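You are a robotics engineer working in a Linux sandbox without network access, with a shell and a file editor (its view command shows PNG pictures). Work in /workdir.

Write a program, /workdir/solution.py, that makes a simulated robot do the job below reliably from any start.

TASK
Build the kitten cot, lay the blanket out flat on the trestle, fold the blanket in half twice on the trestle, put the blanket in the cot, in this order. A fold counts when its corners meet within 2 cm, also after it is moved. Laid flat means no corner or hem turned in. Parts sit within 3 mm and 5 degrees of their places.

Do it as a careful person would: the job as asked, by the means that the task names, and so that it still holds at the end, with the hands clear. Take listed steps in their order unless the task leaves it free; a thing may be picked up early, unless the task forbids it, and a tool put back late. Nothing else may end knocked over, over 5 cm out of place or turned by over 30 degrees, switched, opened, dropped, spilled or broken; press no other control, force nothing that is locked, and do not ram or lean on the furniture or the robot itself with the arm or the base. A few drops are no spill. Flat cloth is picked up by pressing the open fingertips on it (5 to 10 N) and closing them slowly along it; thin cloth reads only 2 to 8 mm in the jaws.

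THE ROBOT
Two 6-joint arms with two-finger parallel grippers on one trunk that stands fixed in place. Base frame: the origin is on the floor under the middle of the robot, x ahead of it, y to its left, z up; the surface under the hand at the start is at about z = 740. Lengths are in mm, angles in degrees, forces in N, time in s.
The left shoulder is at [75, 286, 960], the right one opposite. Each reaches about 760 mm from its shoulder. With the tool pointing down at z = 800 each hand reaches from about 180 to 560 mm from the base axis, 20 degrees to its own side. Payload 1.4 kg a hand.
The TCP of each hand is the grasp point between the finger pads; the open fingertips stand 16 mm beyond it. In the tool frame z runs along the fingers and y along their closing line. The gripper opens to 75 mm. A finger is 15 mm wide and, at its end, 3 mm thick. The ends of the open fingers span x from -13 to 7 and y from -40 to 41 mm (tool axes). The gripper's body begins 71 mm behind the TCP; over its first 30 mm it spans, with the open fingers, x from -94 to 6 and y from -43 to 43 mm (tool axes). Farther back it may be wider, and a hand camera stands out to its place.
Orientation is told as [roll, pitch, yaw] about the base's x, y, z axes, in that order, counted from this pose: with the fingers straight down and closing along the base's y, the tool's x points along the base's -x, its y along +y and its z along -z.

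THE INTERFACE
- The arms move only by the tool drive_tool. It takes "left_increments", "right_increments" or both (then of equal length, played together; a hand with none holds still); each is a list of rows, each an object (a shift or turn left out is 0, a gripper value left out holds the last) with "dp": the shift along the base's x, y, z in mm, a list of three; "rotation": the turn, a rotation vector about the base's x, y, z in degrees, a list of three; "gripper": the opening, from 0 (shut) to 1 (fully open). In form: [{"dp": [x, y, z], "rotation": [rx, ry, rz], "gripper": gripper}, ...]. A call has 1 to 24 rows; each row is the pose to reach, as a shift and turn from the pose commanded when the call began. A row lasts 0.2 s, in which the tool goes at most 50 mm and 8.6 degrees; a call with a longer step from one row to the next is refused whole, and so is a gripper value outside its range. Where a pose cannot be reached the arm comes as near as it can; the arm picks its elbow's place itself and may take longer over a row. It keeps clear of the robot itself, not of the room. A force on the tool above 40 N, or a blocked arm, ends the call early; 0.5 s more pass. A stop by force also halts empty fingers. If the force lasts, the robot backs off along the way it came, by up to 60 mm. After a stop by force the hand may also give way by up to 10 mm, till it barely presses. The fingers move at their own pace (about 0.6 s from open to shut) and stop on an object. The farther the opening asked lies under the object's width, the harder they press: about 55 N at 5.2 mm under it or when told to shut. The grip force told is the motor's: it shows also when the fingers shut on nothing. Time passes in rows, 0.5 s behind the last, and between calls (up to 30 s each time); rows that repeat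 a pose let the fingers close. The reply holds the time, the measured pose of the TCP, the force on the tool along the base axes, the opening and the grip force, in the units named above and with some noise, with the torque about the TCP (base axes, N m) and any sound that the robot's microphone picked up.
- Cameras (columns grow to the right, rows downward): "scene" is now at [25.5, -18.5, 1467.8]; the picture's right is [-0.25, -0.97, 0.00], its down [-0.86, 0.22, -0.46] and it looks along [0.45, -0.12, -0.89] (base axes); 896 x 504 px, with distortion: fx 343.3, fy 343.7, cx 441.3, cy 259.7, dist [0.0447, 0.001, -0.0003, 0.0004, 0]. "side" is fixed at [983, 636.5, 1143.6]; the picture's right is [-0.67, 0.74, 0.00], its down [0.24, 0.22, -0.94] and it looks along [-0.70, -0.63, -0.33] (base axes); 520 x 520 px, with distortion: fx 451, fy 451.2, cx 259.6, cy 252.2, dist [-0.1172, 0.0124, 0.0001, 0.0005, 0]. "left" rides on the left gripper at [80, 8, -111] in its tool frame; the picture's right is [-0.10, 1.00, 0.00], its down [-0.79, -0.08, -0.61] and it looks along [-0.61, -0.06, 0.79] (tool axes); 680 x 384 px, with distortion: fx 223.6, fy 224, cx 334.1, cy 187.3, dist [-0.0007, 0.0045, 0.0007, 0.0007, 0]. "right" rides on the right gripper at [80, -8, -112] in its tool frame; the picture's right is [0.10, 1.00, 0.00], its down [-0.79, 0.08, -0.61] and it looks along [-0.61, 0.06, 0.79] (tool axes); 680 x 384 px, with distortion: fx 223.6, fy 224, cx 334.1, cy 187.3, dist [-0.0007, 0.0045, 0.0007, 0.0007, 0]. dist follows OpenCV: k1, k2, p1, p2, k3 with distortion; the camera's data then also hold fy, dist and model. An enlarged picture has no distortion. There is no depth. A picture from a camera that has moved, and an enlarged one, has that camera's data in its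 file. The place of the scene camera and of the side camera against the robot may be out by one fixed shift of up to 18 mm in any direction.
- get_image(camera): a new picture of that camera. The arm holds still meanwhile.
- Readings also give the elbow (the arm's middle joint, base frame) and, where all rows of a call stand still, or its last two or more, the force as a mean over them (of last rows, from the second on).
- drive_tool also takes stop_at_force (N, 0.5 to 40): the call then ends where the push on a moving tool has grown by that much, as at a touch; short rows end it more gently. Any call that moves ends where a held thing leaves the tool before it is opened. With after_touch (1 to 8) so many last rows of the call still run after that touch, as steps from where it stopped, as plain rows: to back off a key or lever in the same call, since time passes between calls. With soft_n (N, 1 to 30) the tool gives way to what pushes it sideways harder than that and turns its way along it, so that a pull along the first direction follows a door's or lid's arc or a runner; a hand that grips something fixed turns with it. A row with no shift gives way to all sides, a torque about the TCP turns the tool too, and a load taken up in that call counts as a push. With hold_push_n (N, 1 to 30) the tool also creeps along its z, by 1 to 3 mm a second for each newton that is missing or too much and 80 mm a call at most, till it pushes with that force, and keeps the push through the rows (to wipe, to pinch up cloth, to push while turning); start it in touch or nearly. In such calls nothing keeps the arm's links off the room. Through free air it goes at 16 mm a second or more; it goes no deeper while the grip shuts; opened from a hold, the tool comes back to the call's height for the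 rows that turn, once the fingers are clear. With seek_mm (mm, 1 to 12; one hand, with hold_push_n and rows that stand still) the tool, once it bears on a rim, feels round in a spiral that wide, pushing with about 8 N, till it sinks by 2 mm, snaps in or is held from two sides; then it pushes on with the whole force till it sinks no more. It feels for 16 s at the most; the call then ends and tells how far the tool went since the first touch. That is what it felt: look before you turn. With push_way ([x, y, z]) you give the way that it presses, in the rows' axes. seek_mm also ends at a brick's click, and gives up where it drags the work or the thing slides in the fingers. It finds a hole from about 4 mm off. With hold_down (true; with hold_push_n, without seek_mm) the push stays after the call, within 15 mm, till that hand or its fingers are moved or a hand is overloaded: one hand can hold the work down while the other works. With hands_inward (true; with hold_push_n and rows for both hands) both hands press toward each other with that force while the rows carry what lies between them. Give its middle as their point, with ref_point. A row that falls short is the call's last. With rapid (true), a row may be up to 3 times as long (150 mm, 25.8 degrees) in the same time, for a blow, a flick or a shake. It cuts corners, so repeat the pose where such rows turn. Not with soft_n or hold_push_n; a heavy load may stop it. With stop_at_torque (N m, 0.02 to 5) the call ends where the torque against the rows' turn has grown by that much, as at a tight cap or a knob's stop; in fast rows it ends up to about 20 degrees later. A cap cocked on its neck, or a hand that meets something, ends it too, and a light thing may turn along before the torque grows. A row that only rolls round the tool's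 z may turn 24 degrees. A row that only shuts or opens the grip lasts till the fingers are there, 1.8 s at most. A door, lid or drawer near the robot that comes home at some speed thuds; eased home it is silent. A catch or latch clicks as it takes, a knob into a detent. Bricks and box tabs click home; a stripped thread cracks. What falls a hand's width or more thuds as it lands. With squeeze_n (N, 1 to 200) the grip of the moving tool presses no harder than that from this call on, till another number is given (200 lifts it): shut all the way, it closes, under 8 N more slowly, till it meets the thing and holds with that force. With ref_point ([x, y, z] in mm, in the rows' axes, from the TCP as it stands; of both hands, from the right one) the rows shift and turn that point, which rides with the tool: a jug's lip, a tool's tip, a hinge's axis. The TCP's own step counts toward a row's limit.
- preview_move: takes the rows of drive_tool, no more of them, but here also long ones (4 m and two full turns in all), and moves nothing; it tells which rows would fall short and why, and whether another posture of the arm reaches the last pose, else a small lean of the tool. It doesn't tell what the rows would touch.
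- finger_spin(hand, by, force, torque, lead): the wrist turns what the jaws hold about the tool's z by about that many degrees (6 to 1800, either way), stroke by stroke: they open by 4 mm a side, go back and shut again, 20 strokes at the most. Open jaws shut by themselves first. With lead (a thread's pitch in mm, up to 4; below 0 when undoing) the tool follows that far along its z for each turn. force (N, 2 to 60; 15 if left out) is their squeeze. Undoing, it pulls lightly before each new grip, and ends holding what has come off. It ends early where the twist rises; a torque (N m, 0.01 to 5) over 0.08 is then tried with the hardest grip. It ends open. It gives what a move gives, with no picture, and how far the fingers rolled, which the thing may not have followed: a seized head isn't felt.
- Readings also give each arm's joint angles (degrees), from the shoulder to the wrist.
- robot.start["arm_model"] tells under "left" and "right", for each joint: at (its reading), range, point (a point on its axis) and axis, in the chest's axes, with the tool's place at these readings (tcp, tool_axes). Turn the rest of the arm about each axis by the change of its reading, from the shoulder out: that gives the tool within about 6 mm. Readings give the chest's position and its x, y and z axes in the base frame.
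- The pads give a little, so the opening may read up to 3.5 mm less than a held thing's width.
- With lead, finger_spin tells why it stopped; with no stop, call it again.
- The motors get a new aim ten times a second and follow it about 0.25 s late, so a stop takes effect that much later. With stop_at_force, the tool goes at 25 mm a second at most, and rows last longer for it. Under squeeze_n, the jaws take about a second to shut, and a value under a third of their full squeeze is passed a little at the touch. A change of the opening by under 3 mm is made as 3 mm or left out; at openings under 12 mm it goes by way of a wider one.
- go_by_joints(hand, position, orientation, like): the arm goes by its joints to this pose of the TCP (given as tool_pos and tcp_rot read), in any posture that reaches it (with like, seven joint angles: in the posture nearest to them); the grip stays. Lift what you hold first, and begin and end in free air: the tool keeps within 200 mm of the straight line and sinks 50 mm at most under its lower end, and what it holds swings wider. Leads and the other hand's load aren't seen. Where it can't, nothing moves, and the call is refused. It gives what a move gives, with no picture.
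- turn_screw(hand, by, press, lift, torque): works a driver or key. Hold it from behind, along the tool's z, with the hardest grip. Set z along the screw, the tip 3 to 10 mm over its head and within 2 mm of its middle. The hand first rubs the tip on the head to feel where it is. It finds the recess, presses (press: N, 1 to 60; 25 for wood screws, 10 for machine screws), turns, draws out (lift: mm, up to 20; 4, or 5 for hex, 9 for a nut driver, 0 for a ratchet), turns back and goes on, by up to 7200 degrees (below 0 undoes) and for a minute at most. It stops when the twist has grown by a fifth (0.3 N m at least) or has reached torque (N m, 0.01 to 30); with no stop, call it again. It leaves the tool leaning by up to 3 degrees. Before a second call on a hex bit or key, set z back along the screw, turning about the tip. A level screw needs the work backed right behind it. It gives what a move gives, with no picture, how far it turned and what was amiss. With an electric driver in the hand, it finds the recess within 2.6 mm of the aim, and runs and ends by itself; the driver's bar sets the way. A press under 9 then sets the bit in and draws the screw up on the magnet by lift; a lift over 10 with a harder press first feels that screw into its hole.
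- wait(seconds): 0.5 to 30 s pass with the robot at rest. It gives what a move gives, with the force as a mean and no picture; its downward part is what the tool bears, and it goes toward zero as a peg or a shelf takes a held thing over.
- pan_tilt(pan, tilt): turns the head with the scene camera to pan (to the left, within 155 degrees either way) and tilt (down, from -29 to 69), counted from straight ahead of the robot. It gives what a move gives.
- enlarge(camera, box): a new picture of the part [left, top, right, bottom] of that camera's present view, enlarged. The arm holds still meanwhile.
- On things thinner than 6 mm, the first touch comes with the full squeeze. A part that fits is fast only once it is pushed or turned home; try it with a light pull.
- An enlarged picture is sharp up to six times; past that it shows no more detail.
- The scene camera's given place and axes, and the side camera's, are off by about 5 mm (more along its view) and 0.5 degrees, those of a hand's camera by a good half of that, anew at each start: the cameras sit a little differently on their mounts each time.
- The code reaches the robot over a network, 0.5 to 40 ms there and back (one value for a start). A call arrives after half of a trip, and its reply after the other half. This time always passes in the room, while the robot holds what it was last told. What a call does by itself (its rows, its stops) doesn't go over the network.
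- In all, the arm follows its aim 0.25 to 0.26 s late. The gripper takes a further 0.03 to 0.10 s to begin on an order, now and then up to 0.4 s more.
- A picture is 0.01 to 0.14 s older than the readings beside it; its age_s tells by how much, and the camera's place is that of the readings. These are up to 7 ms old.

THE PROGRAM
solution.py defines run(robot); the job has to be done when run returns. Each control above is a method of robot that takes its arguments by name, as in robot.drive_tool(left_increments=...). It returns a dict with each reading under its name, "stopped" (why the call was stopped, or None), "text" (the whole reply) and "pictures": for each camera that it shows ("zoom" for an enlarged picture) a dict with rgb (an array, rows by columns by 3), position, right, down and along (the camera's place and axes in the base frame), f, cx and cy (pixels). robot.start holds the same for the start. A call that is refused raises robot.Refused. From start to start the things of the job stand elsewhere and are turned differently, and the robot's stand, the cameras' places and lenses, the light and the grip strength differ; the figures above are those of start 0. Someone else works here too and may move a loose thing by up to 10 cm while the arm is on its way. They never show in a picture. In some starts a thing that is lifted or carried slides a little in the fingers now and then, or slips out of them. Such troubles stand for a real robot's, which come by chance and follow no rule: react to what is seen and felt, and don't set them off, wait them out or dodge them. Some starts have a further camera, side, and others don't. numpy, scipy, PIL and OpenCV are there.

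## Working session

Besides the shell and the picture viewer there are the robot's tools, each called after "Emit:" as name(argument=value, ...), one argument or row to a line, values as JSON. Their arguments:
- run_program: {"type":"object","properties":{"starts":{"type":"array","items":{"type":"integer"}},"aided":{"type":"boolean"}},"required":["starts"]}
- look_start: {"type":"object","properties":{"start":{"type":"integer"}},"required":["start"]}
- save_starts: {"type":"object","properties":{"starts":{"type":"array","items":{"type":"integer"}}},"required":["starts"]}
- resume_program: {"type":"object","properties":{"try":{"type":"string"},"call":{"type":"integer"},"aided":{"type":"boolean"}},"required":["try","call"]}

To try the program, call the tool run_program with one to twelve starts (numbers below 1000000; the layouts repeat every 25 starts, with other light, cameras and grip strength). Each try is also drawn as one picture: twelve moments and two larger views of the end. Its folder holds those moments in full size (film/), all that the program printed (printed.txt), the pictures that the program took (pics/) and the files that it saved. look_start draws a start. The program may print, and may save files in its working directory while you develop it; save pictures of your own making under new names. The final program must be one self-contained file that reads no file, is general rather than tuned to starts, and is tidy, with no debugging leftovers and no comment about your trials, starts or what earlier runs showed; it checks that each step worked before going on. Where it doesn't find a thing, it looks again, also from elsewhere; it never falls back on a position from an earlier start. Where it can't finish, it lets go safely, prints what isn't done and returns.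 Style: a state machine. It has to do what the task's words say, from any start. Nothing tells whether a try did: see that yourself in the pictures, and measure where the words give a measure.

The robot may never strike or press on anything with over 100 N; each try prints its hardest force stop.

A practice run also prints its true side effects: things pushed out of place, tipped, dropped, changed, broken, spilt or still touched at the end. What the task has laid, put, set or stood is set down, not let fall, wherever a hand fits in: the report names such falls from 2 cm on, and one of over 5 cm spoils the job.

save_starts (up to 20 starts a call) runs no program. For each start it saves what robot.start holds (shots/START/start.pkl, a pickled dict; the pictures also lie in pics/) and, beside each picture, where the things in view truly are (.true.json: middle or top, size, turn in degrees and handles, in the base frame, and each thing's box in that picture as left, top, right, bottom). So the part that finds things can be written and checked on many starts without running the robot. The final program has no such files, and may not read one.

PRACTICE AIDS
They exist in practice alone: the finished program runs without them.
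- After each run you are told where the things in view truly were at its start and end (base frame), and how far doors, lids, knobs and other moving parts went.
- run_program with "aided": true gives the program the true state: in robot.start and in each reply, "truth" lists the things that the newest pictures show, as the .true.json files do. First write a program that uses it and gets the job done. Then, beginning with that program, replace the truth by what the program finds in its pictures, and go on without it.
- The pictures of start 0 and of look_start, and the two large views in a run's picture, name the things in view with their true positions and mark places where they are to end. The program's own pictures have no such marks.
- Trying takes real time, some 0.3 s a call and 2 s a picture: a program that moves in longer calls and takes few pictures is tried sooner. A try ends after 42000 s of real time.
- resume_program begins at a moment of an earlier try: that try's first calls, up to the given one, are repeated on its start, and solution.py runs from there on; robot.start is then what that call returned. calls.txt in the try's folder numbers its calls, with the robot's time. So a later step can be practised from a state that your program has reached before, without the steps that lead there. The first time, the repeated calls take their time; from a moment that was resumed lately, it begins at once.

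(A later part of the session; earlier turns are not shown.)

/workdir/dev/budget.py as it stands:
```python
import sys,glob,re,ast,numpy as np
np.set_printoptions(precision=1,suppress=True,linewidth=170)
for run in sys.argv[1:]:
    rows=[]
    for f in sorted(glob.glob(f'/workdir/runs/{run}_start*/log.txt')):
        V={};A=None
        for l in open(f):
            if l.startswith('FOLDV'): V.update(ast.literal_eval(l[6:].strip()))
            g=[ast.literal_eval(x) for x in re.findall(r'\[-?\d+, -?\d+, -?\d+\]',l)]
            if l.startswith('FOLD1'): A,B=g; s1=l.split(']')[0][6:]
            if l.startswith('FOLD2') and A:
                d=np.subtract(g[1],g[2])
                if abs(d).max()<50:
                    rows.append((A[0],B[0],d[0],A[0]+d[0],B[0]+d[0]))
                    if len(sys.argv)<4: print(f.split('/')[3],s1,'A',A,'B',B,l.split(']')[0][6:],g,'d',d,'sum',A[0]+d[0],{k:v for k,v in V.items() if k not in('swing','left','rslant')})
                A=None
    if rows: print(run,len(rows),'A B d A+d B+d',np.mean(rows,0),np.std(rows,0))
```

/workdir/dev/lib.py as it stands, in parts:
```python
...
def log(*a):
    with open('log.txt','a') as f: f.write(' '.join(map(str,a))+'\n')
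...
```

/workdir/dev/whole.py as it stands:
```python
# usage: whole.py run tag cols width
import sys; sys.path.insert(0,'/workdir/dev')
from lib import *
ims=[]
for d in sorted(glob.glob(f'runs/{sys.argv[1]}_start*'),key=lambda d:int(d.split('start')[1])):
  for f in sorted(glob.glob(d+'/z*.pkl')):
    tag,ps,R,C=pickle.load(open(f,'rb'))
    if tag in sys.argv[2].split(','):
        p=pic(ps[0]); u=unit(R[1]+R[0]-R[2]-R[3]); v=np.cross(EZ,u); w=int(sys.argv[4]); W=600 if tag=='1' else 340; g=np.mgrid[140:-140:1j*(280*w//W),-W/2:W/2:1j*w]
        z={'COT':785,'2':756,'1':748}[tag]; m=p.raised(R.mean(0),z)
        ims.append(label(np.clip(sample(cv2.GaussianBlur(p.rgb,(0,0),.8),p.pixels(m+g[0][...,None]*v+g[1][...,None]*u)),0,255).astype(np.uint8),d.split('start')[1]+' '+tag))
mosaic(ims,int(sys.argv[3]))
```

View /tmp/m.png

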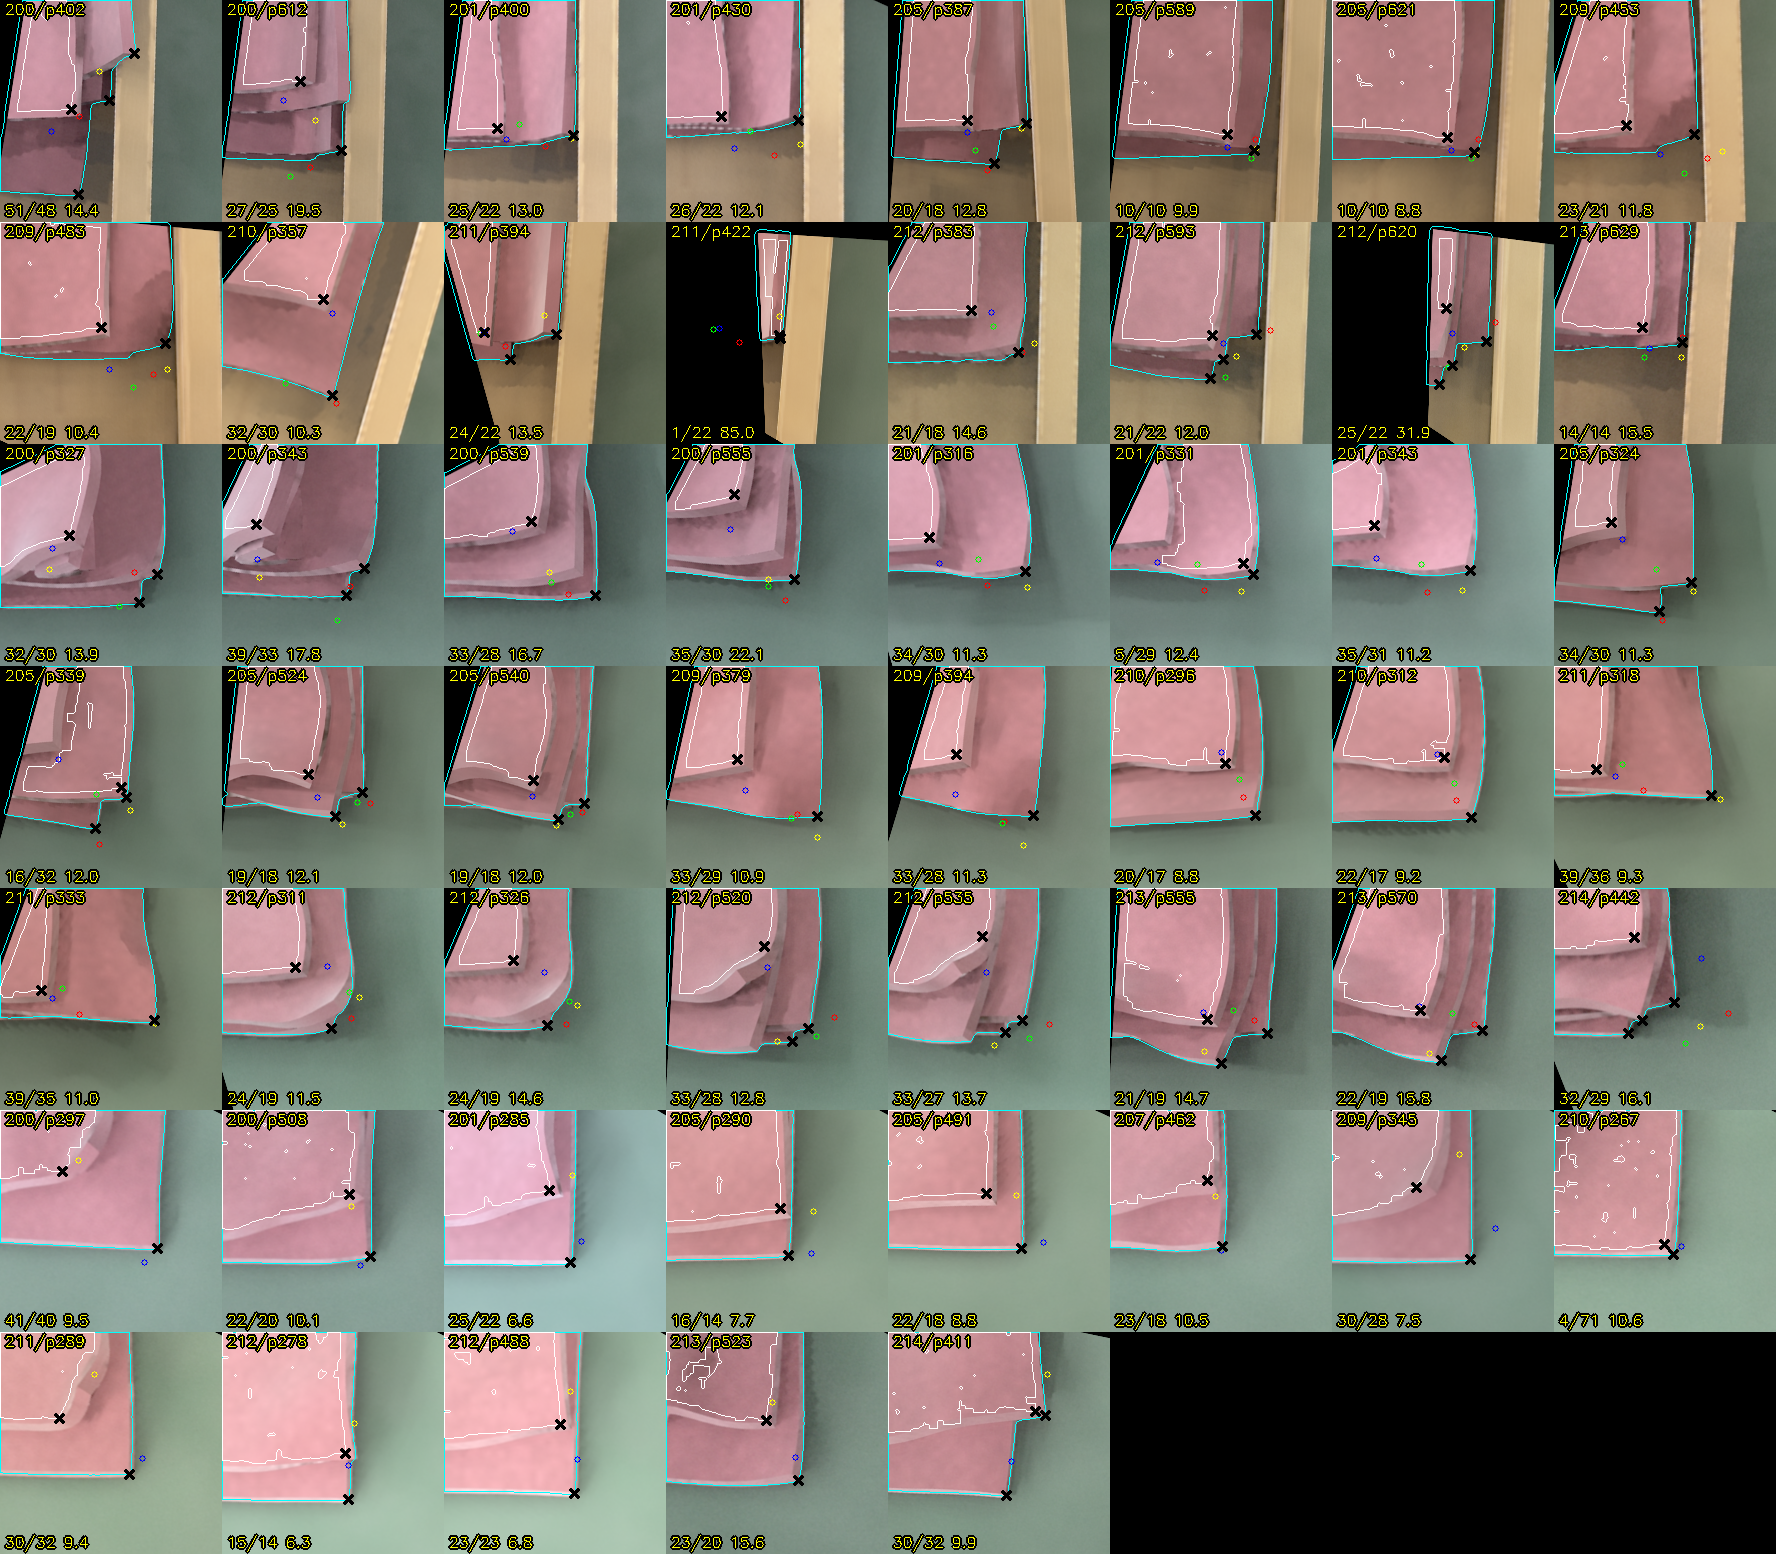

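```bash
cd /workdir && python3 - <<'EOF'
import re,glob,numpy as np
for f in sorted(glob.glob('runs/12[3-6]_start*/log.txt')):
    row=''
    for l in open(f):
        m=re.search(r'FOLD(1|2|COT) \[[^\]]*\] (.*)',l)
        if not m: continue
        t=m[2].replace(' ','').replace('][',' ').replace('[',' ').replace(']',' ')
        if m[1]=='1':
            if row: print(row)
            row=f[5:8]+'/'+f[14:17]+' '+t; last='1'
        elif m[1]!=last: row+=' |'+t; last=m[1]
    if row: print(row)
EOF
python3 dev/budget.py 126 | tail -20; sed -n 222,237p dev/lib.py | cut -c1-250; grep -n "fold_state" dev/lib.py | cut -c1-330; grep -n "def look" -A22 src/h_cloth.py
```

```text
123/1/l A 17,-6,11 B 9,-6,23  | 8,-2,16 -5,3,37 -26,-2,44 max34 | 9,-9,46 9,2,56 -5,7,58 max21
123/1/l A 18,5,9 B 7,-1,8  | 5,-3,8 1,6,20 -3,-10,22 max16 | 18,-16,35 17,-5,46 6,-16,52 max23
123/11/ A 13,-5,10 B 13,3,7  | 10,-1,8 -7,2,23 -12,-1,27 max22 | 8,-16,36 -7,-9,49 -13,-7,55 max23
123/12/ A 16,-3,11 B 6,-6,7  | 5,-7,7 -16,6,17 -16,-2,23 max25 | 11,-21,34 -9,-12,42 -15,-12,52 max27
123/13/ A 15,-6,9 B 8,4,12  | 5,5,10 0,11,18 -2,3,24 max11 | 4,-4,39 3,-1,46 -8,2,50 max13
123/13/ A 21,0,20 B 12,-10,23  | 10,-5,15 -9,2,22 -11,-11,23 max21 | 17,-23,48 9,-22,51 1,-25,54 max28
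123/14/ A 17,-3,18 B 12,-8,13  | 7,-9,8 4,4,12 -15,-6,22 max22 | 15,-30,31 13,-19,38 -7,-14,53 max33
123/14/ A 20,-6,25 B 15,-7,16  | 12,-3,7 7,7,14 -8,-15,22 max27 | 8,-4,36 6,4,42 -11,-6,54 max19
123/2/l A 16,-7,9 B 7,0,7  | 4,-1,8 -5,-3,32 -18,-7,39 max22 | 11,-7,32 9,-12,45 -12,-9,53 max23
123/2/l A 18,-4,9 B 13,-2,14  | 12,-1,13 -7,10,24 -9,-1,28 max21 | 17,-11,35 5,-5,50 -4,-7,54 max21
123/5/l A 15,-10,18 B 4,-4,11  | 2,-4,10 -3,0,21 -14,-3,25 max16 | 5,0,37 5,0,45 -12,13,48 max21
123/5/l A 20,5,12 B 13,-5,15  | 10,-4,12 -94,-122,12 -1,-14,20 max157 | 14,-14,39 -72,-168,41 -10,-40,45 max182
123/7/l A 20,-4,9 B 4,-6,12  | 5,-8,10 -134,-142,13 0,-12,20 max195 | 4,-9,35 -147,-59,31 0,-12,48 max158
123/9/l A 26,1,16 B 5,-3,27  | 9,0,20 1,6,22 -3,-14,24 max20 | 17,2,40 6,13,45 0,-2,51 max17
125/0/l A 22,-10,21 B 10,3,19 
125/0/l A 12,-2,9 B 2,3,8 
125/10/ A 21,5,8 B 10,8,7  | 8,7,9 5,1,18 2,-10,23 max17 | 16,0,36 17,-15,46 4,-15,50 max22
125/10/ A 16,-2,9 B 7,3,5  | 8,5,6 5,18,17 -13,7,27 max21 | 10,2,36 12,9,44 -15,5,56 max27
125/104 A 5,-1,10 B -3,10,26  | 0,18,11 14,14,16 -8,15,22 max22 | 11,2,38 20,-4,55 0,5,50 max21
125/117 A 9,-7,9 B 1,-8,17  | 0,-7,9 15,2,18 -5,4,31 max20 | 3,-15,37 19,-13,46 0,3,55 max25
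125/117 A 43,-82,13 B 8,-41,20  | 0,22,6 -88,-150,14 -13,20,14 max193 | 182,93,31 125,-114,32 172,82,41 max214
125/120 A 18,-5,19 B 7,4,20  | 4,6,10 2,24,13 -17,12,23 max24 | 72,150,42 72,161,49 57,161,50 max176
125/120 A 14,-3,10 B 4,-1,8  | 4,-2,8 35,3,3 5,9,22 max35 | 3,-4,36 32,-23,64 7,8,55 max40
125/122 A 11,0,16 B 0,8,22  | 2,13,12 11,14,20 -5,17,23 max18 | 204,118,35 211,114,41 191,124,44 max239
125/15/ A 7,-7,9 B 1,3,8  | 0,3,8 13,5,12 -10,-1,30 max23 | 2,-2,37 13,-3,58 0,2,60 max13
125/16/ A 11,-2,11 B 7,-1,8  | 5,-1,8 6,13,13 -9,5,31 max17 | 9,-11,32 11,4,48 -5,4,59 max20
125/16/ A 20,-12,27 B 4,-2,9  | 3,-1,8 10,11,15 -12,8,27 max22 | 0,-8,37 3,3,46 -12,6,53 max18
125/18/ A 18,-4,17 B 7,0,8  | 6,5,9 4,20,15 -7,14,20 max20 | 9,-15,38 8,-7,50 -4,-1,50 max19
125/18/ A 19,7,13 B 8,6,8  | 6,7,8 8,15,22 -6,6,28 max17 | 8,4,36 9,9,48 -2,1,52 max13
125/19/ A 17,9,8 B -2,15,24  | 4,17,12 5,21,21 -11,13,22 max21 | 210,116,31 212,116,42 192,116,47 max242
125/19/ A 17,5,8 B 2,8,8  | 2,8,8 18,6,20 -1,6,21 max19 | 2,8,35 15,4,45 -7,5,54 max22
125/21/ A 9,-4,15 B 1,13,10  | 0,13,6 25,12,4 1,12,32 max27 | 10,2,35 29,2,54 2,16,52 max29
125/21/ A 7,-5,9 B 1,2,8  | 0,1,9 7,7,19 -15,3,24 max22 | 5,-9,36 7,-1,45 -18,3,56 max26
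125/24/ A 42,-19,9 B 9,4,17  | 7,3,11 -99,-104,14 -4,-4,29 max150
126/200 A 27,-15,18 B 12,-8,15  | 9,-8,15 -11,-4,34 -7,-8,41 max20 | 10,-30,48 17,-40,71 2,-24,56 max44
126/200 A 14,2,16 B 11,2,14  | 9,6,11 7,3,26 -5,-10,25 max20 | 8,-2,52 10,-16,64 0,-22,63 max22
126/201 A 19,0,10 B 7,9,16  | 5,11,10 21,14,19 -5,8,22 max27 | 9,8,38 18,7,57 -3,7,50 max21
126/205 A 12,2,8 B 1,15,4  | 3,18,6 16,11,15 -1,-1,29 max21 | 4,7,34 16,-6,54 -1,-4,58 max17
126/205 A 13,-7,9 B 8,-2,8  | 6,2,8 0,12,20 -7,4,22 max13 | 1,-6,37 1,-2,42 -8,-2,50 max9
126/207 A 14,2,13 B 7,13,12 
126/209 A 17,-6,18 B 5,0,8  | 4,0,9 11,8,10 -7,-3,26 max21 | 8,-5,32 13,-7,37 -7,-5,57 max20
126/210 A 37,-19,39 B 10,9,17  | 6,10,17 -140,-213,3 -2,-5,16 max266 | 18,7,40 -82,-278,31 17,-21,52 max301
126/211 A 19,-8,21 B 5,7,23  | 10,11,9 35,13,7 5,10,22 max37 | 10,6,37 24,-1,60 5,2,49 max24
126/212 A 12,4,7 B 1,10,22  | 5,13,15 10,10,26 -1,-2,21 max16 | 10,10,43 14,8,52 0,-2,50 max17
126/212 A 20,0,9 B 11,-4,19  | 9,-3,13 -8,6,20 -7,-13,32 max19 | 15,-15,42 4,-6,47 0,-9,58 max21
126/213 A 17,-7,9 B 9,5,10  | 9,6,10 -4,18,19 -3,7,24 max18 | 13,-5,45 13,2,51 3,-1,53 max14
126/214 A 26,15,10 B 17,-12,8  | 16,-9,7 10,-1,20 11,-22,23 max24 | 15,-15,50 17,-13,64 9,-26,65 max27
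126_start200 [197 530 198 515 A [27, -15, 18] B [12, -8, 15] [209 262 213 252 [[9, -8, 15], [-11, -4, 34], [-7, -8, 41]] d [-4  4 -7] sum 23 {}
126_start200 [187 520 197 523 A [14, 2, 16] B [11, 2, 14] [191 268 214 258 [[9, 6, 11], [7, 3, 26], [-5, -10, 25]] d [12 13  1] sum 26 {}
126_start201 [198 532 199 519 A [19, 0, 10] B [7, 9, 16] [196 275 216 254 [[5, 11, 10], [21, 14, 19], [-5, 8, 22]] d [26  6 -3] sum 45 {}
126_start205 [192 520 199 525 A [12, 2, 8] B [1, 15, 4] [197 271 217 253 [[3, 18, 6], [16, 11, 15], [-1, -1, 29]] d [ 17  12 -14] sum 29 {}
126_start205 [200 532 199 518 A [13, -7, 9] B [8, -2, 8] [204 257 213 259 [[6, 2, 8], [0, 12, 20], [-7, 4, 22]] d [ 7  8 -2] sum 20 {}
126_start209 [191 532 201 519 A [17, -6, 18] B [5, 0, 8] [200 269 212 253 [[4, 0, 9], [11, 8, 10], [-7, -3, 26]] d [ 18  11 -16] sum 35 {}
126_start211 [202 532 199 510 A [19, -8, 21] B [5, 7, 23] [208 278 214 257 [[10, 11, 9], [35, 13, 7], [5, 10, 22]] d [ 30   3 -15] sum 49 {}
126_start212 [193 532 198 518 A [12, 4, 7] B [1, 10, 22] [200 264 212 260 [[5, 13, 15], [10, 10, 26], [-1, -2, 21]] d [11 12  5] sum 23 {}
126_start212 [195 536 198 520 A [20, 0, 9] B [11, -4, 19] [212 262 217 259 [[9, -3, 13], [-8, 6, 20], [-7, -13, 32]] d [ -1  19 -12] sum 19 {}
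126_start213 [195 537 189 517 A [17, -7, 9] B [9, 5, 10] [206 270 210 260 [[9, 6, 10], [-4, 18, 19], [-3, 7, 24]] d [-1 11 -5] sum 16 {}
126_start214 [205 534 196 518 A [26, 15, 10] B [17, -12, 8] [205 269 207 261 [[16, -9, 7], [10, -1, 20], [11, -22, 23]] d [-1 21 -3] sum 25 {}
126 11 A B d A+d B+d [17.8  7.9 10.4 28.2 18.3] [ 4.9  4.6 11.  10.1  8.9]
    log('FOLDV',d)
def film(c,hand='right'):
    t=tip(c.rig.pose(hand)); m=(t+at_height(SPY[0].T['blanket']['centre'] if t[2]>1100 and t[1]>-250 else c.scene.cot[:3,3],770))/2
    p=c.rig.close_up(m+block((-190,190),(-190,190),[0]),0); return cv2.resize(u8(p),(p.size[0]*270//p.size[1],270),interpolation=cv2.INTER_AREA)

HALT=[]; PEEK=[]; CAP=[1e9]
def side_view(at,w=170,h=80,size=(640,300)):
    s=SPY[0]; p=Picture(pickle.load(open(f'/workdir/shots/{start_no()}/start.pkl','rb'))['pictures']['side']); u=p.pixels(at); k=np.array([w,h])*p.focal[0]/norm(p.eye-at)
    return cv2.resize(np.asarray(s.enlarge(camera='side',box=[int(v) for v in np.clip(np.r_[u-k,u+k],0,520)])['pictures']['zoom']['rgb']).astype(np.uint8),size,interpolation=cv2.INTER_AREA)
def sheet(ims,cols=3):
    ims=ims+[ims[0]*0]*(-len(ims)%cols); trace('scoop',img=np.concatenate([np.concatenate(ims[i:i+cols],1) for i in range(0,len(ims),cols)],0))
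def pop():
    L=open('/workdir/dev/queue.txt').read().strip().split('\n'); open('/workdir/dev/queue.txt','w').write('\n'.join(L[1:])); log('BEGIN',time.ctime(),L[0]); return L[0]
def fold_state(c,o,tag):
    """offsets from the bottom corner: along the long side outward, across outward, height"""
    C=np.array(SPY[0].T['blanket']['own_corners'],float); way=c.way() if tag!='COT' else heading(c.scene.cot[:3,1]*np.sign(c.scene.cot[0,1])); R=rectangle(o,way); sides=norm(np.roll(R,-1,0)-R).astype(int)
89:            try: fold_state(c,c.look(apply(j.scene.cot,COT_RIM)) if tag=='COT' else j.outline,tag)
235:def fold_state(c,o,tag):
273:    try: j.tuck_in(); j.scene.rest(which=2); fold_state(c,c.look(),'COT')
305:    f,tr=mid(robot,run,call); setq(k); f.lay_in(tr); c=f.cloth; fold_state(c,c.look(apply(f.scene.cot,COT_RIM)),'COT')
307:    j,st=again(robot,run,call); setq(k); c=j.cloth; j.tuck_in(); fold_state(c,c.look(apply(j.scene.cot,COT_RIM)),'COT')
309:    f,fo=mid(robot,run,call); setq(k); f.leave(fo); c=f.cloth; fold_state(c,c.look(),str(fo.layers))
319:    for s in strokes: stroke(f,tr,*s); fold_state(c,c.look(apply(f.scene.cot,COT_RIM)),'COT')
100:    def look(self, region=None):
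101-        if region is None:
102-            region = apply(self.spot, HEM * (1.1, 1.1, 1))
103-        self.scene.expect_blanket(region)
104-        self.scene.step_aside([hand for hand in HANDS if hand not in self.flips], region)
105-        outline = self.scene.find_blanket()
106-        trace("blanket", outline.area / LONG / SHORT, outline=outline)
107-        return outline
108-
109-    def plan(self, stations, flips=None):
110-        cost, paths, flips = plan_paths(self.rig, stations, self.scene.boxes("table", "blanket"), flips,
111-                                        any(hand not in stations for hand in self.flips))
112-        if not np.isfinite(cost):
113-            raise Trouble("the blanket is out of reach")
114-        for hand in paths:
115-            if OTHER[hand] not in {**paths, **self.flips} and not self.pinning:
116-                self.scene.make_way(hand, paths[hand])
117-        return paths, flips
118-
119-    def effort(self, nips, later=None):
120-        return plan_paths(self.rig, approaches(nips, later), self.scene.boxes("table", "blanket"), None,
121-                          any(hand not in nips for hand in self.flips))[0]
122-
```

```bash
cd /workdir && rm -f /tmp/m.png; python3 dev/whole.py 126 2,COT 6 300 | tail -3; python3 -c "
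import cv2; i=cv2.imread('/tmp/m.png'); print(i.shape); cv2.imwrite('/tmp/m.png',i[:1250])"
```

```text
(1976, 1800, 3)
```

View /tmp/m.png

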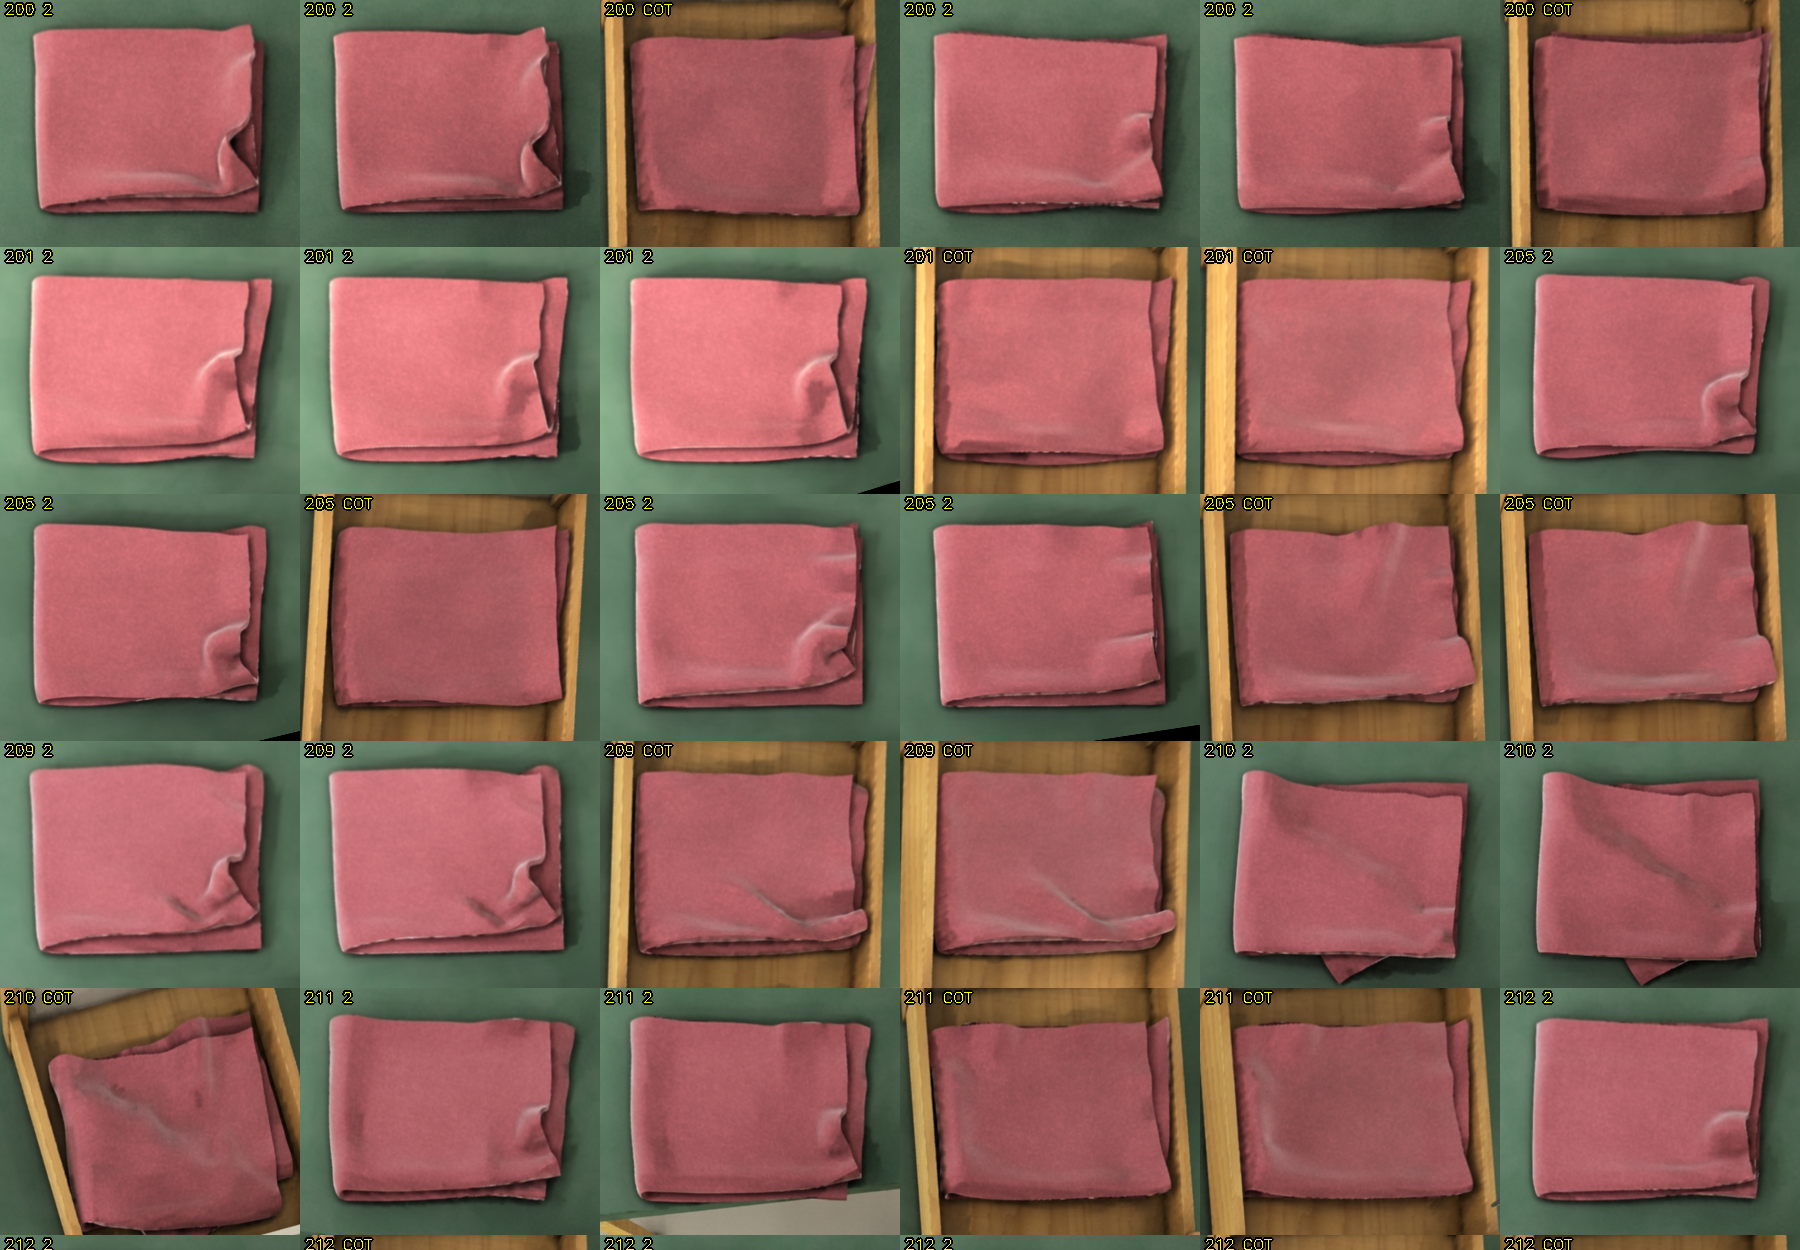

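```bash
cd /workdir && sed -n 62,100p dev/lib.py | cut -c1-260; grep -n "def make_way" -A16 src/e_survey.py;  grep -n "def expect_blanket" -A10 src/e_survey.py
```

```text
def trace(*a,show=None,img=None,outline=None,hands=(),board=None,pose=None,keep=None,quiet=False,grips=None,stage=None,job=None,peek=None,tuck=None,flap=None,marked=None,keep_at=None,state=None):
    s=SPY[0]
    if quiet: return
    if s is None: print(*map(fmt,a)); return
    tag=''
    if keep is not None and KEEP[0]:
        pk=lambda p: {**p.__dict__,'rgb':u8(p)}
        pickle.dump(([pk(p) for p in keep[0]],*keep[1:],dict(s.T)),open(f'k{s.n:03d}.pkl','wb'))
    if board and s.T:
        if pose is None: s.get_image(camera='scene')
        if board in s.T:
            o=s.T[board]; c=s.T['kitten cot'] if 'kitten cot' in s.T else s.T['cot']; C=frame(turn(EZ,c['yaw']),at_height(c.get('centre',c.get('top')),740)); mid=(0,0,o['size'][2]/2)
            t=apply(inverse(C),o['centre'])
            if pose is None: a+=('TRUE',t-apply(SEATS[board],mid),wrap(o['yaw']-c['yaw']),o['tilt'])
            else: a+=('ERR',apply(pose,mid)-t,wrap(heading(pose[:3,0])-o['yaw']+c['yaw']))
    if outline is not None:
        img=show_outline(outline,s.T); pickle.dump((s.n,outline.points,s.T.get('blanket')),open(f'o{s.n:03d}.pkl','wb'))
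    if stage:
        c,f=stage; p=c.rig.close_up(np.array([e+turn(EZ,f.way)@v for e in f.ends.values() for v in block((50,-f.length/2-50),(-40,40),[0])]),0); C=np.array(s.T['blanket']['own_corners'],float)-c.off; A=turn(EZ,f.way); tips={h:tip(c.rig.pose(h)) for h in HANDS}
        pickle.dump(({**p.__dict__,'rgb':u8(p)},C,f,tips,{h:c.rig.joints(h) for h in HANDS}),open(f's{s.n:03d}.pkl','wb')); i=lambda v:np.round(v).astype(int).tolist()
        for h in HANDS:
            near=C[np.abs((C-f.ends[h])@A[:,1])<90]; near=near[np.argsort(near[:,2])]
            a+=(h[0],'tip',i((tips[h]-f.ends[h])@A),'off',i((tips[h]-tip(c.rig.goal[h]))@A),'z',c.rig.goal[h][:3,2]@A,'C',i((near-f.ends[h])@A))
        img=cv2.resize(u8(p),(p.size[0]*400//p.size[1],400),interpolation=cv2.INTER_AREA)
    if job:
        j,st=job; c=j.cloth; FOLDER[0]=j.folder; tag={'FOLD_ONCE':'FLAT','FOLD_TWICE':'1','DRAW_COT_NEAR':'2','CHECK_BED':'COT','WITHDRAW':'COT'}.get(st.name)
        if tag and not j.setbacks[st]:
            try: fold_state(c,c.look(apply(j.scene.cot,COT_RIM)) if tag=='COT' else j.outline,tag)
            except Exception as e: why(e)
        tag=''; checkpoint(j.rig,j,st)
        if st.name in VARY: vary(VARY[st.name])
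        if st.name in HALT or s.t>CAP[0]+200 and st.name!='CHECK_BED' or s.t>CAP[0] and st.name in('SPREAD','PASS_BOARD','FETCH_BOARD'): raise SystemError('halt')
    if peek and PEEK:
        c,nips=peek; rig=c.rig
        while rig.queue: rig._send({})
        h=PEEK[0]; n=nips[h]; PEEK[1].append(np.concatenate([cv2.resize(u8(rig.close_up(n.point+block((-45,55),(-65,65),[15]),0)),(360,280),interpolation=cv2.INTER_AREA),cv2.resize(np.asarray(s.enlarge(camera=h,box=[250,130,430,270])['pictures']['zoom']['rgb']
        a=(a[0],rig.gap(h),'tips',((apply(rig.pose(h),TIP+np.outer((-.5,.5),EY)*rig.gap(h))-n.point)@A).round().astype(int).tolist(),'C',((C-n.point)@A).astype(int).tolist())
    if flap:
        f,h,o,hold=flap; A=turn(EZ,f.way); L=(o.points-hold)@A; sd=f.sides[h]; bare=sample(colour_masks(o.picture)['green'].astype(np.float32),o.picture.pixels(o.points+6*o.outward))>.5; ok=bare&(o.outward@A[:,1]*sd>.8)
163:    def make_way(self, hand, poses):
164-        """Takes the other arm out of the way of a hand that is to go to these poses."""
165-        rig = self.rig
166-        balls = arm_balls(hand, solve_arm(hand, np.asarray(poses))[0], load=rig.load[hand])
167-        for which in (2, 0):
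168-            if between(balls, rig.balls(OTHER[hand])).min() < 80:
169-                self.rest([OTHER[hand]], which)
170-
171-    def close_up(self, subjects, points, camera="scene"):
172-        """A close-up of some things, in which the robot and the other boards count as hidden."""
173-        rig = self.rig
174-        picture = rig.close_up(points, 8, camera)
175-        solids = [apply(pose, part * (1.02, 1.6, 1.03)) for name, pose in self.boards.items() if name not in subjects
176-                  for part in BOARDS[name]]
177-        for hand in HANDS:
178-            if "cot" in subjects and len(rig.load[hand]):
179-                solids.append(apply(rig.pose(hand), rig.load[hand][:, None, :3] + block(*[(-8, 8)] * 3)).reshape(-1, 3))
448:    def expect_blanket(self, points):
449-        centre, size, angle = cv2.minAreaRect(np.asarray(points)[:, :2].astype(np.float32))
450-        self.heap = (frame(turn(EZ, angle), at_height(centre, TABLE_Z)),
451-                     block(*[(-s / 2, s / 2) for s in size], (0, 75)))
452-
453-    def on_table(self, points, inset=0.0):
454-        return (np.abs(apply(inverse(self.table), points)[..., :2]) < self.table_size / 2 - inset).all(-1)
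455-
456-    def survey(self):
457-        self.balance_colours()
458-        self.rest()
```

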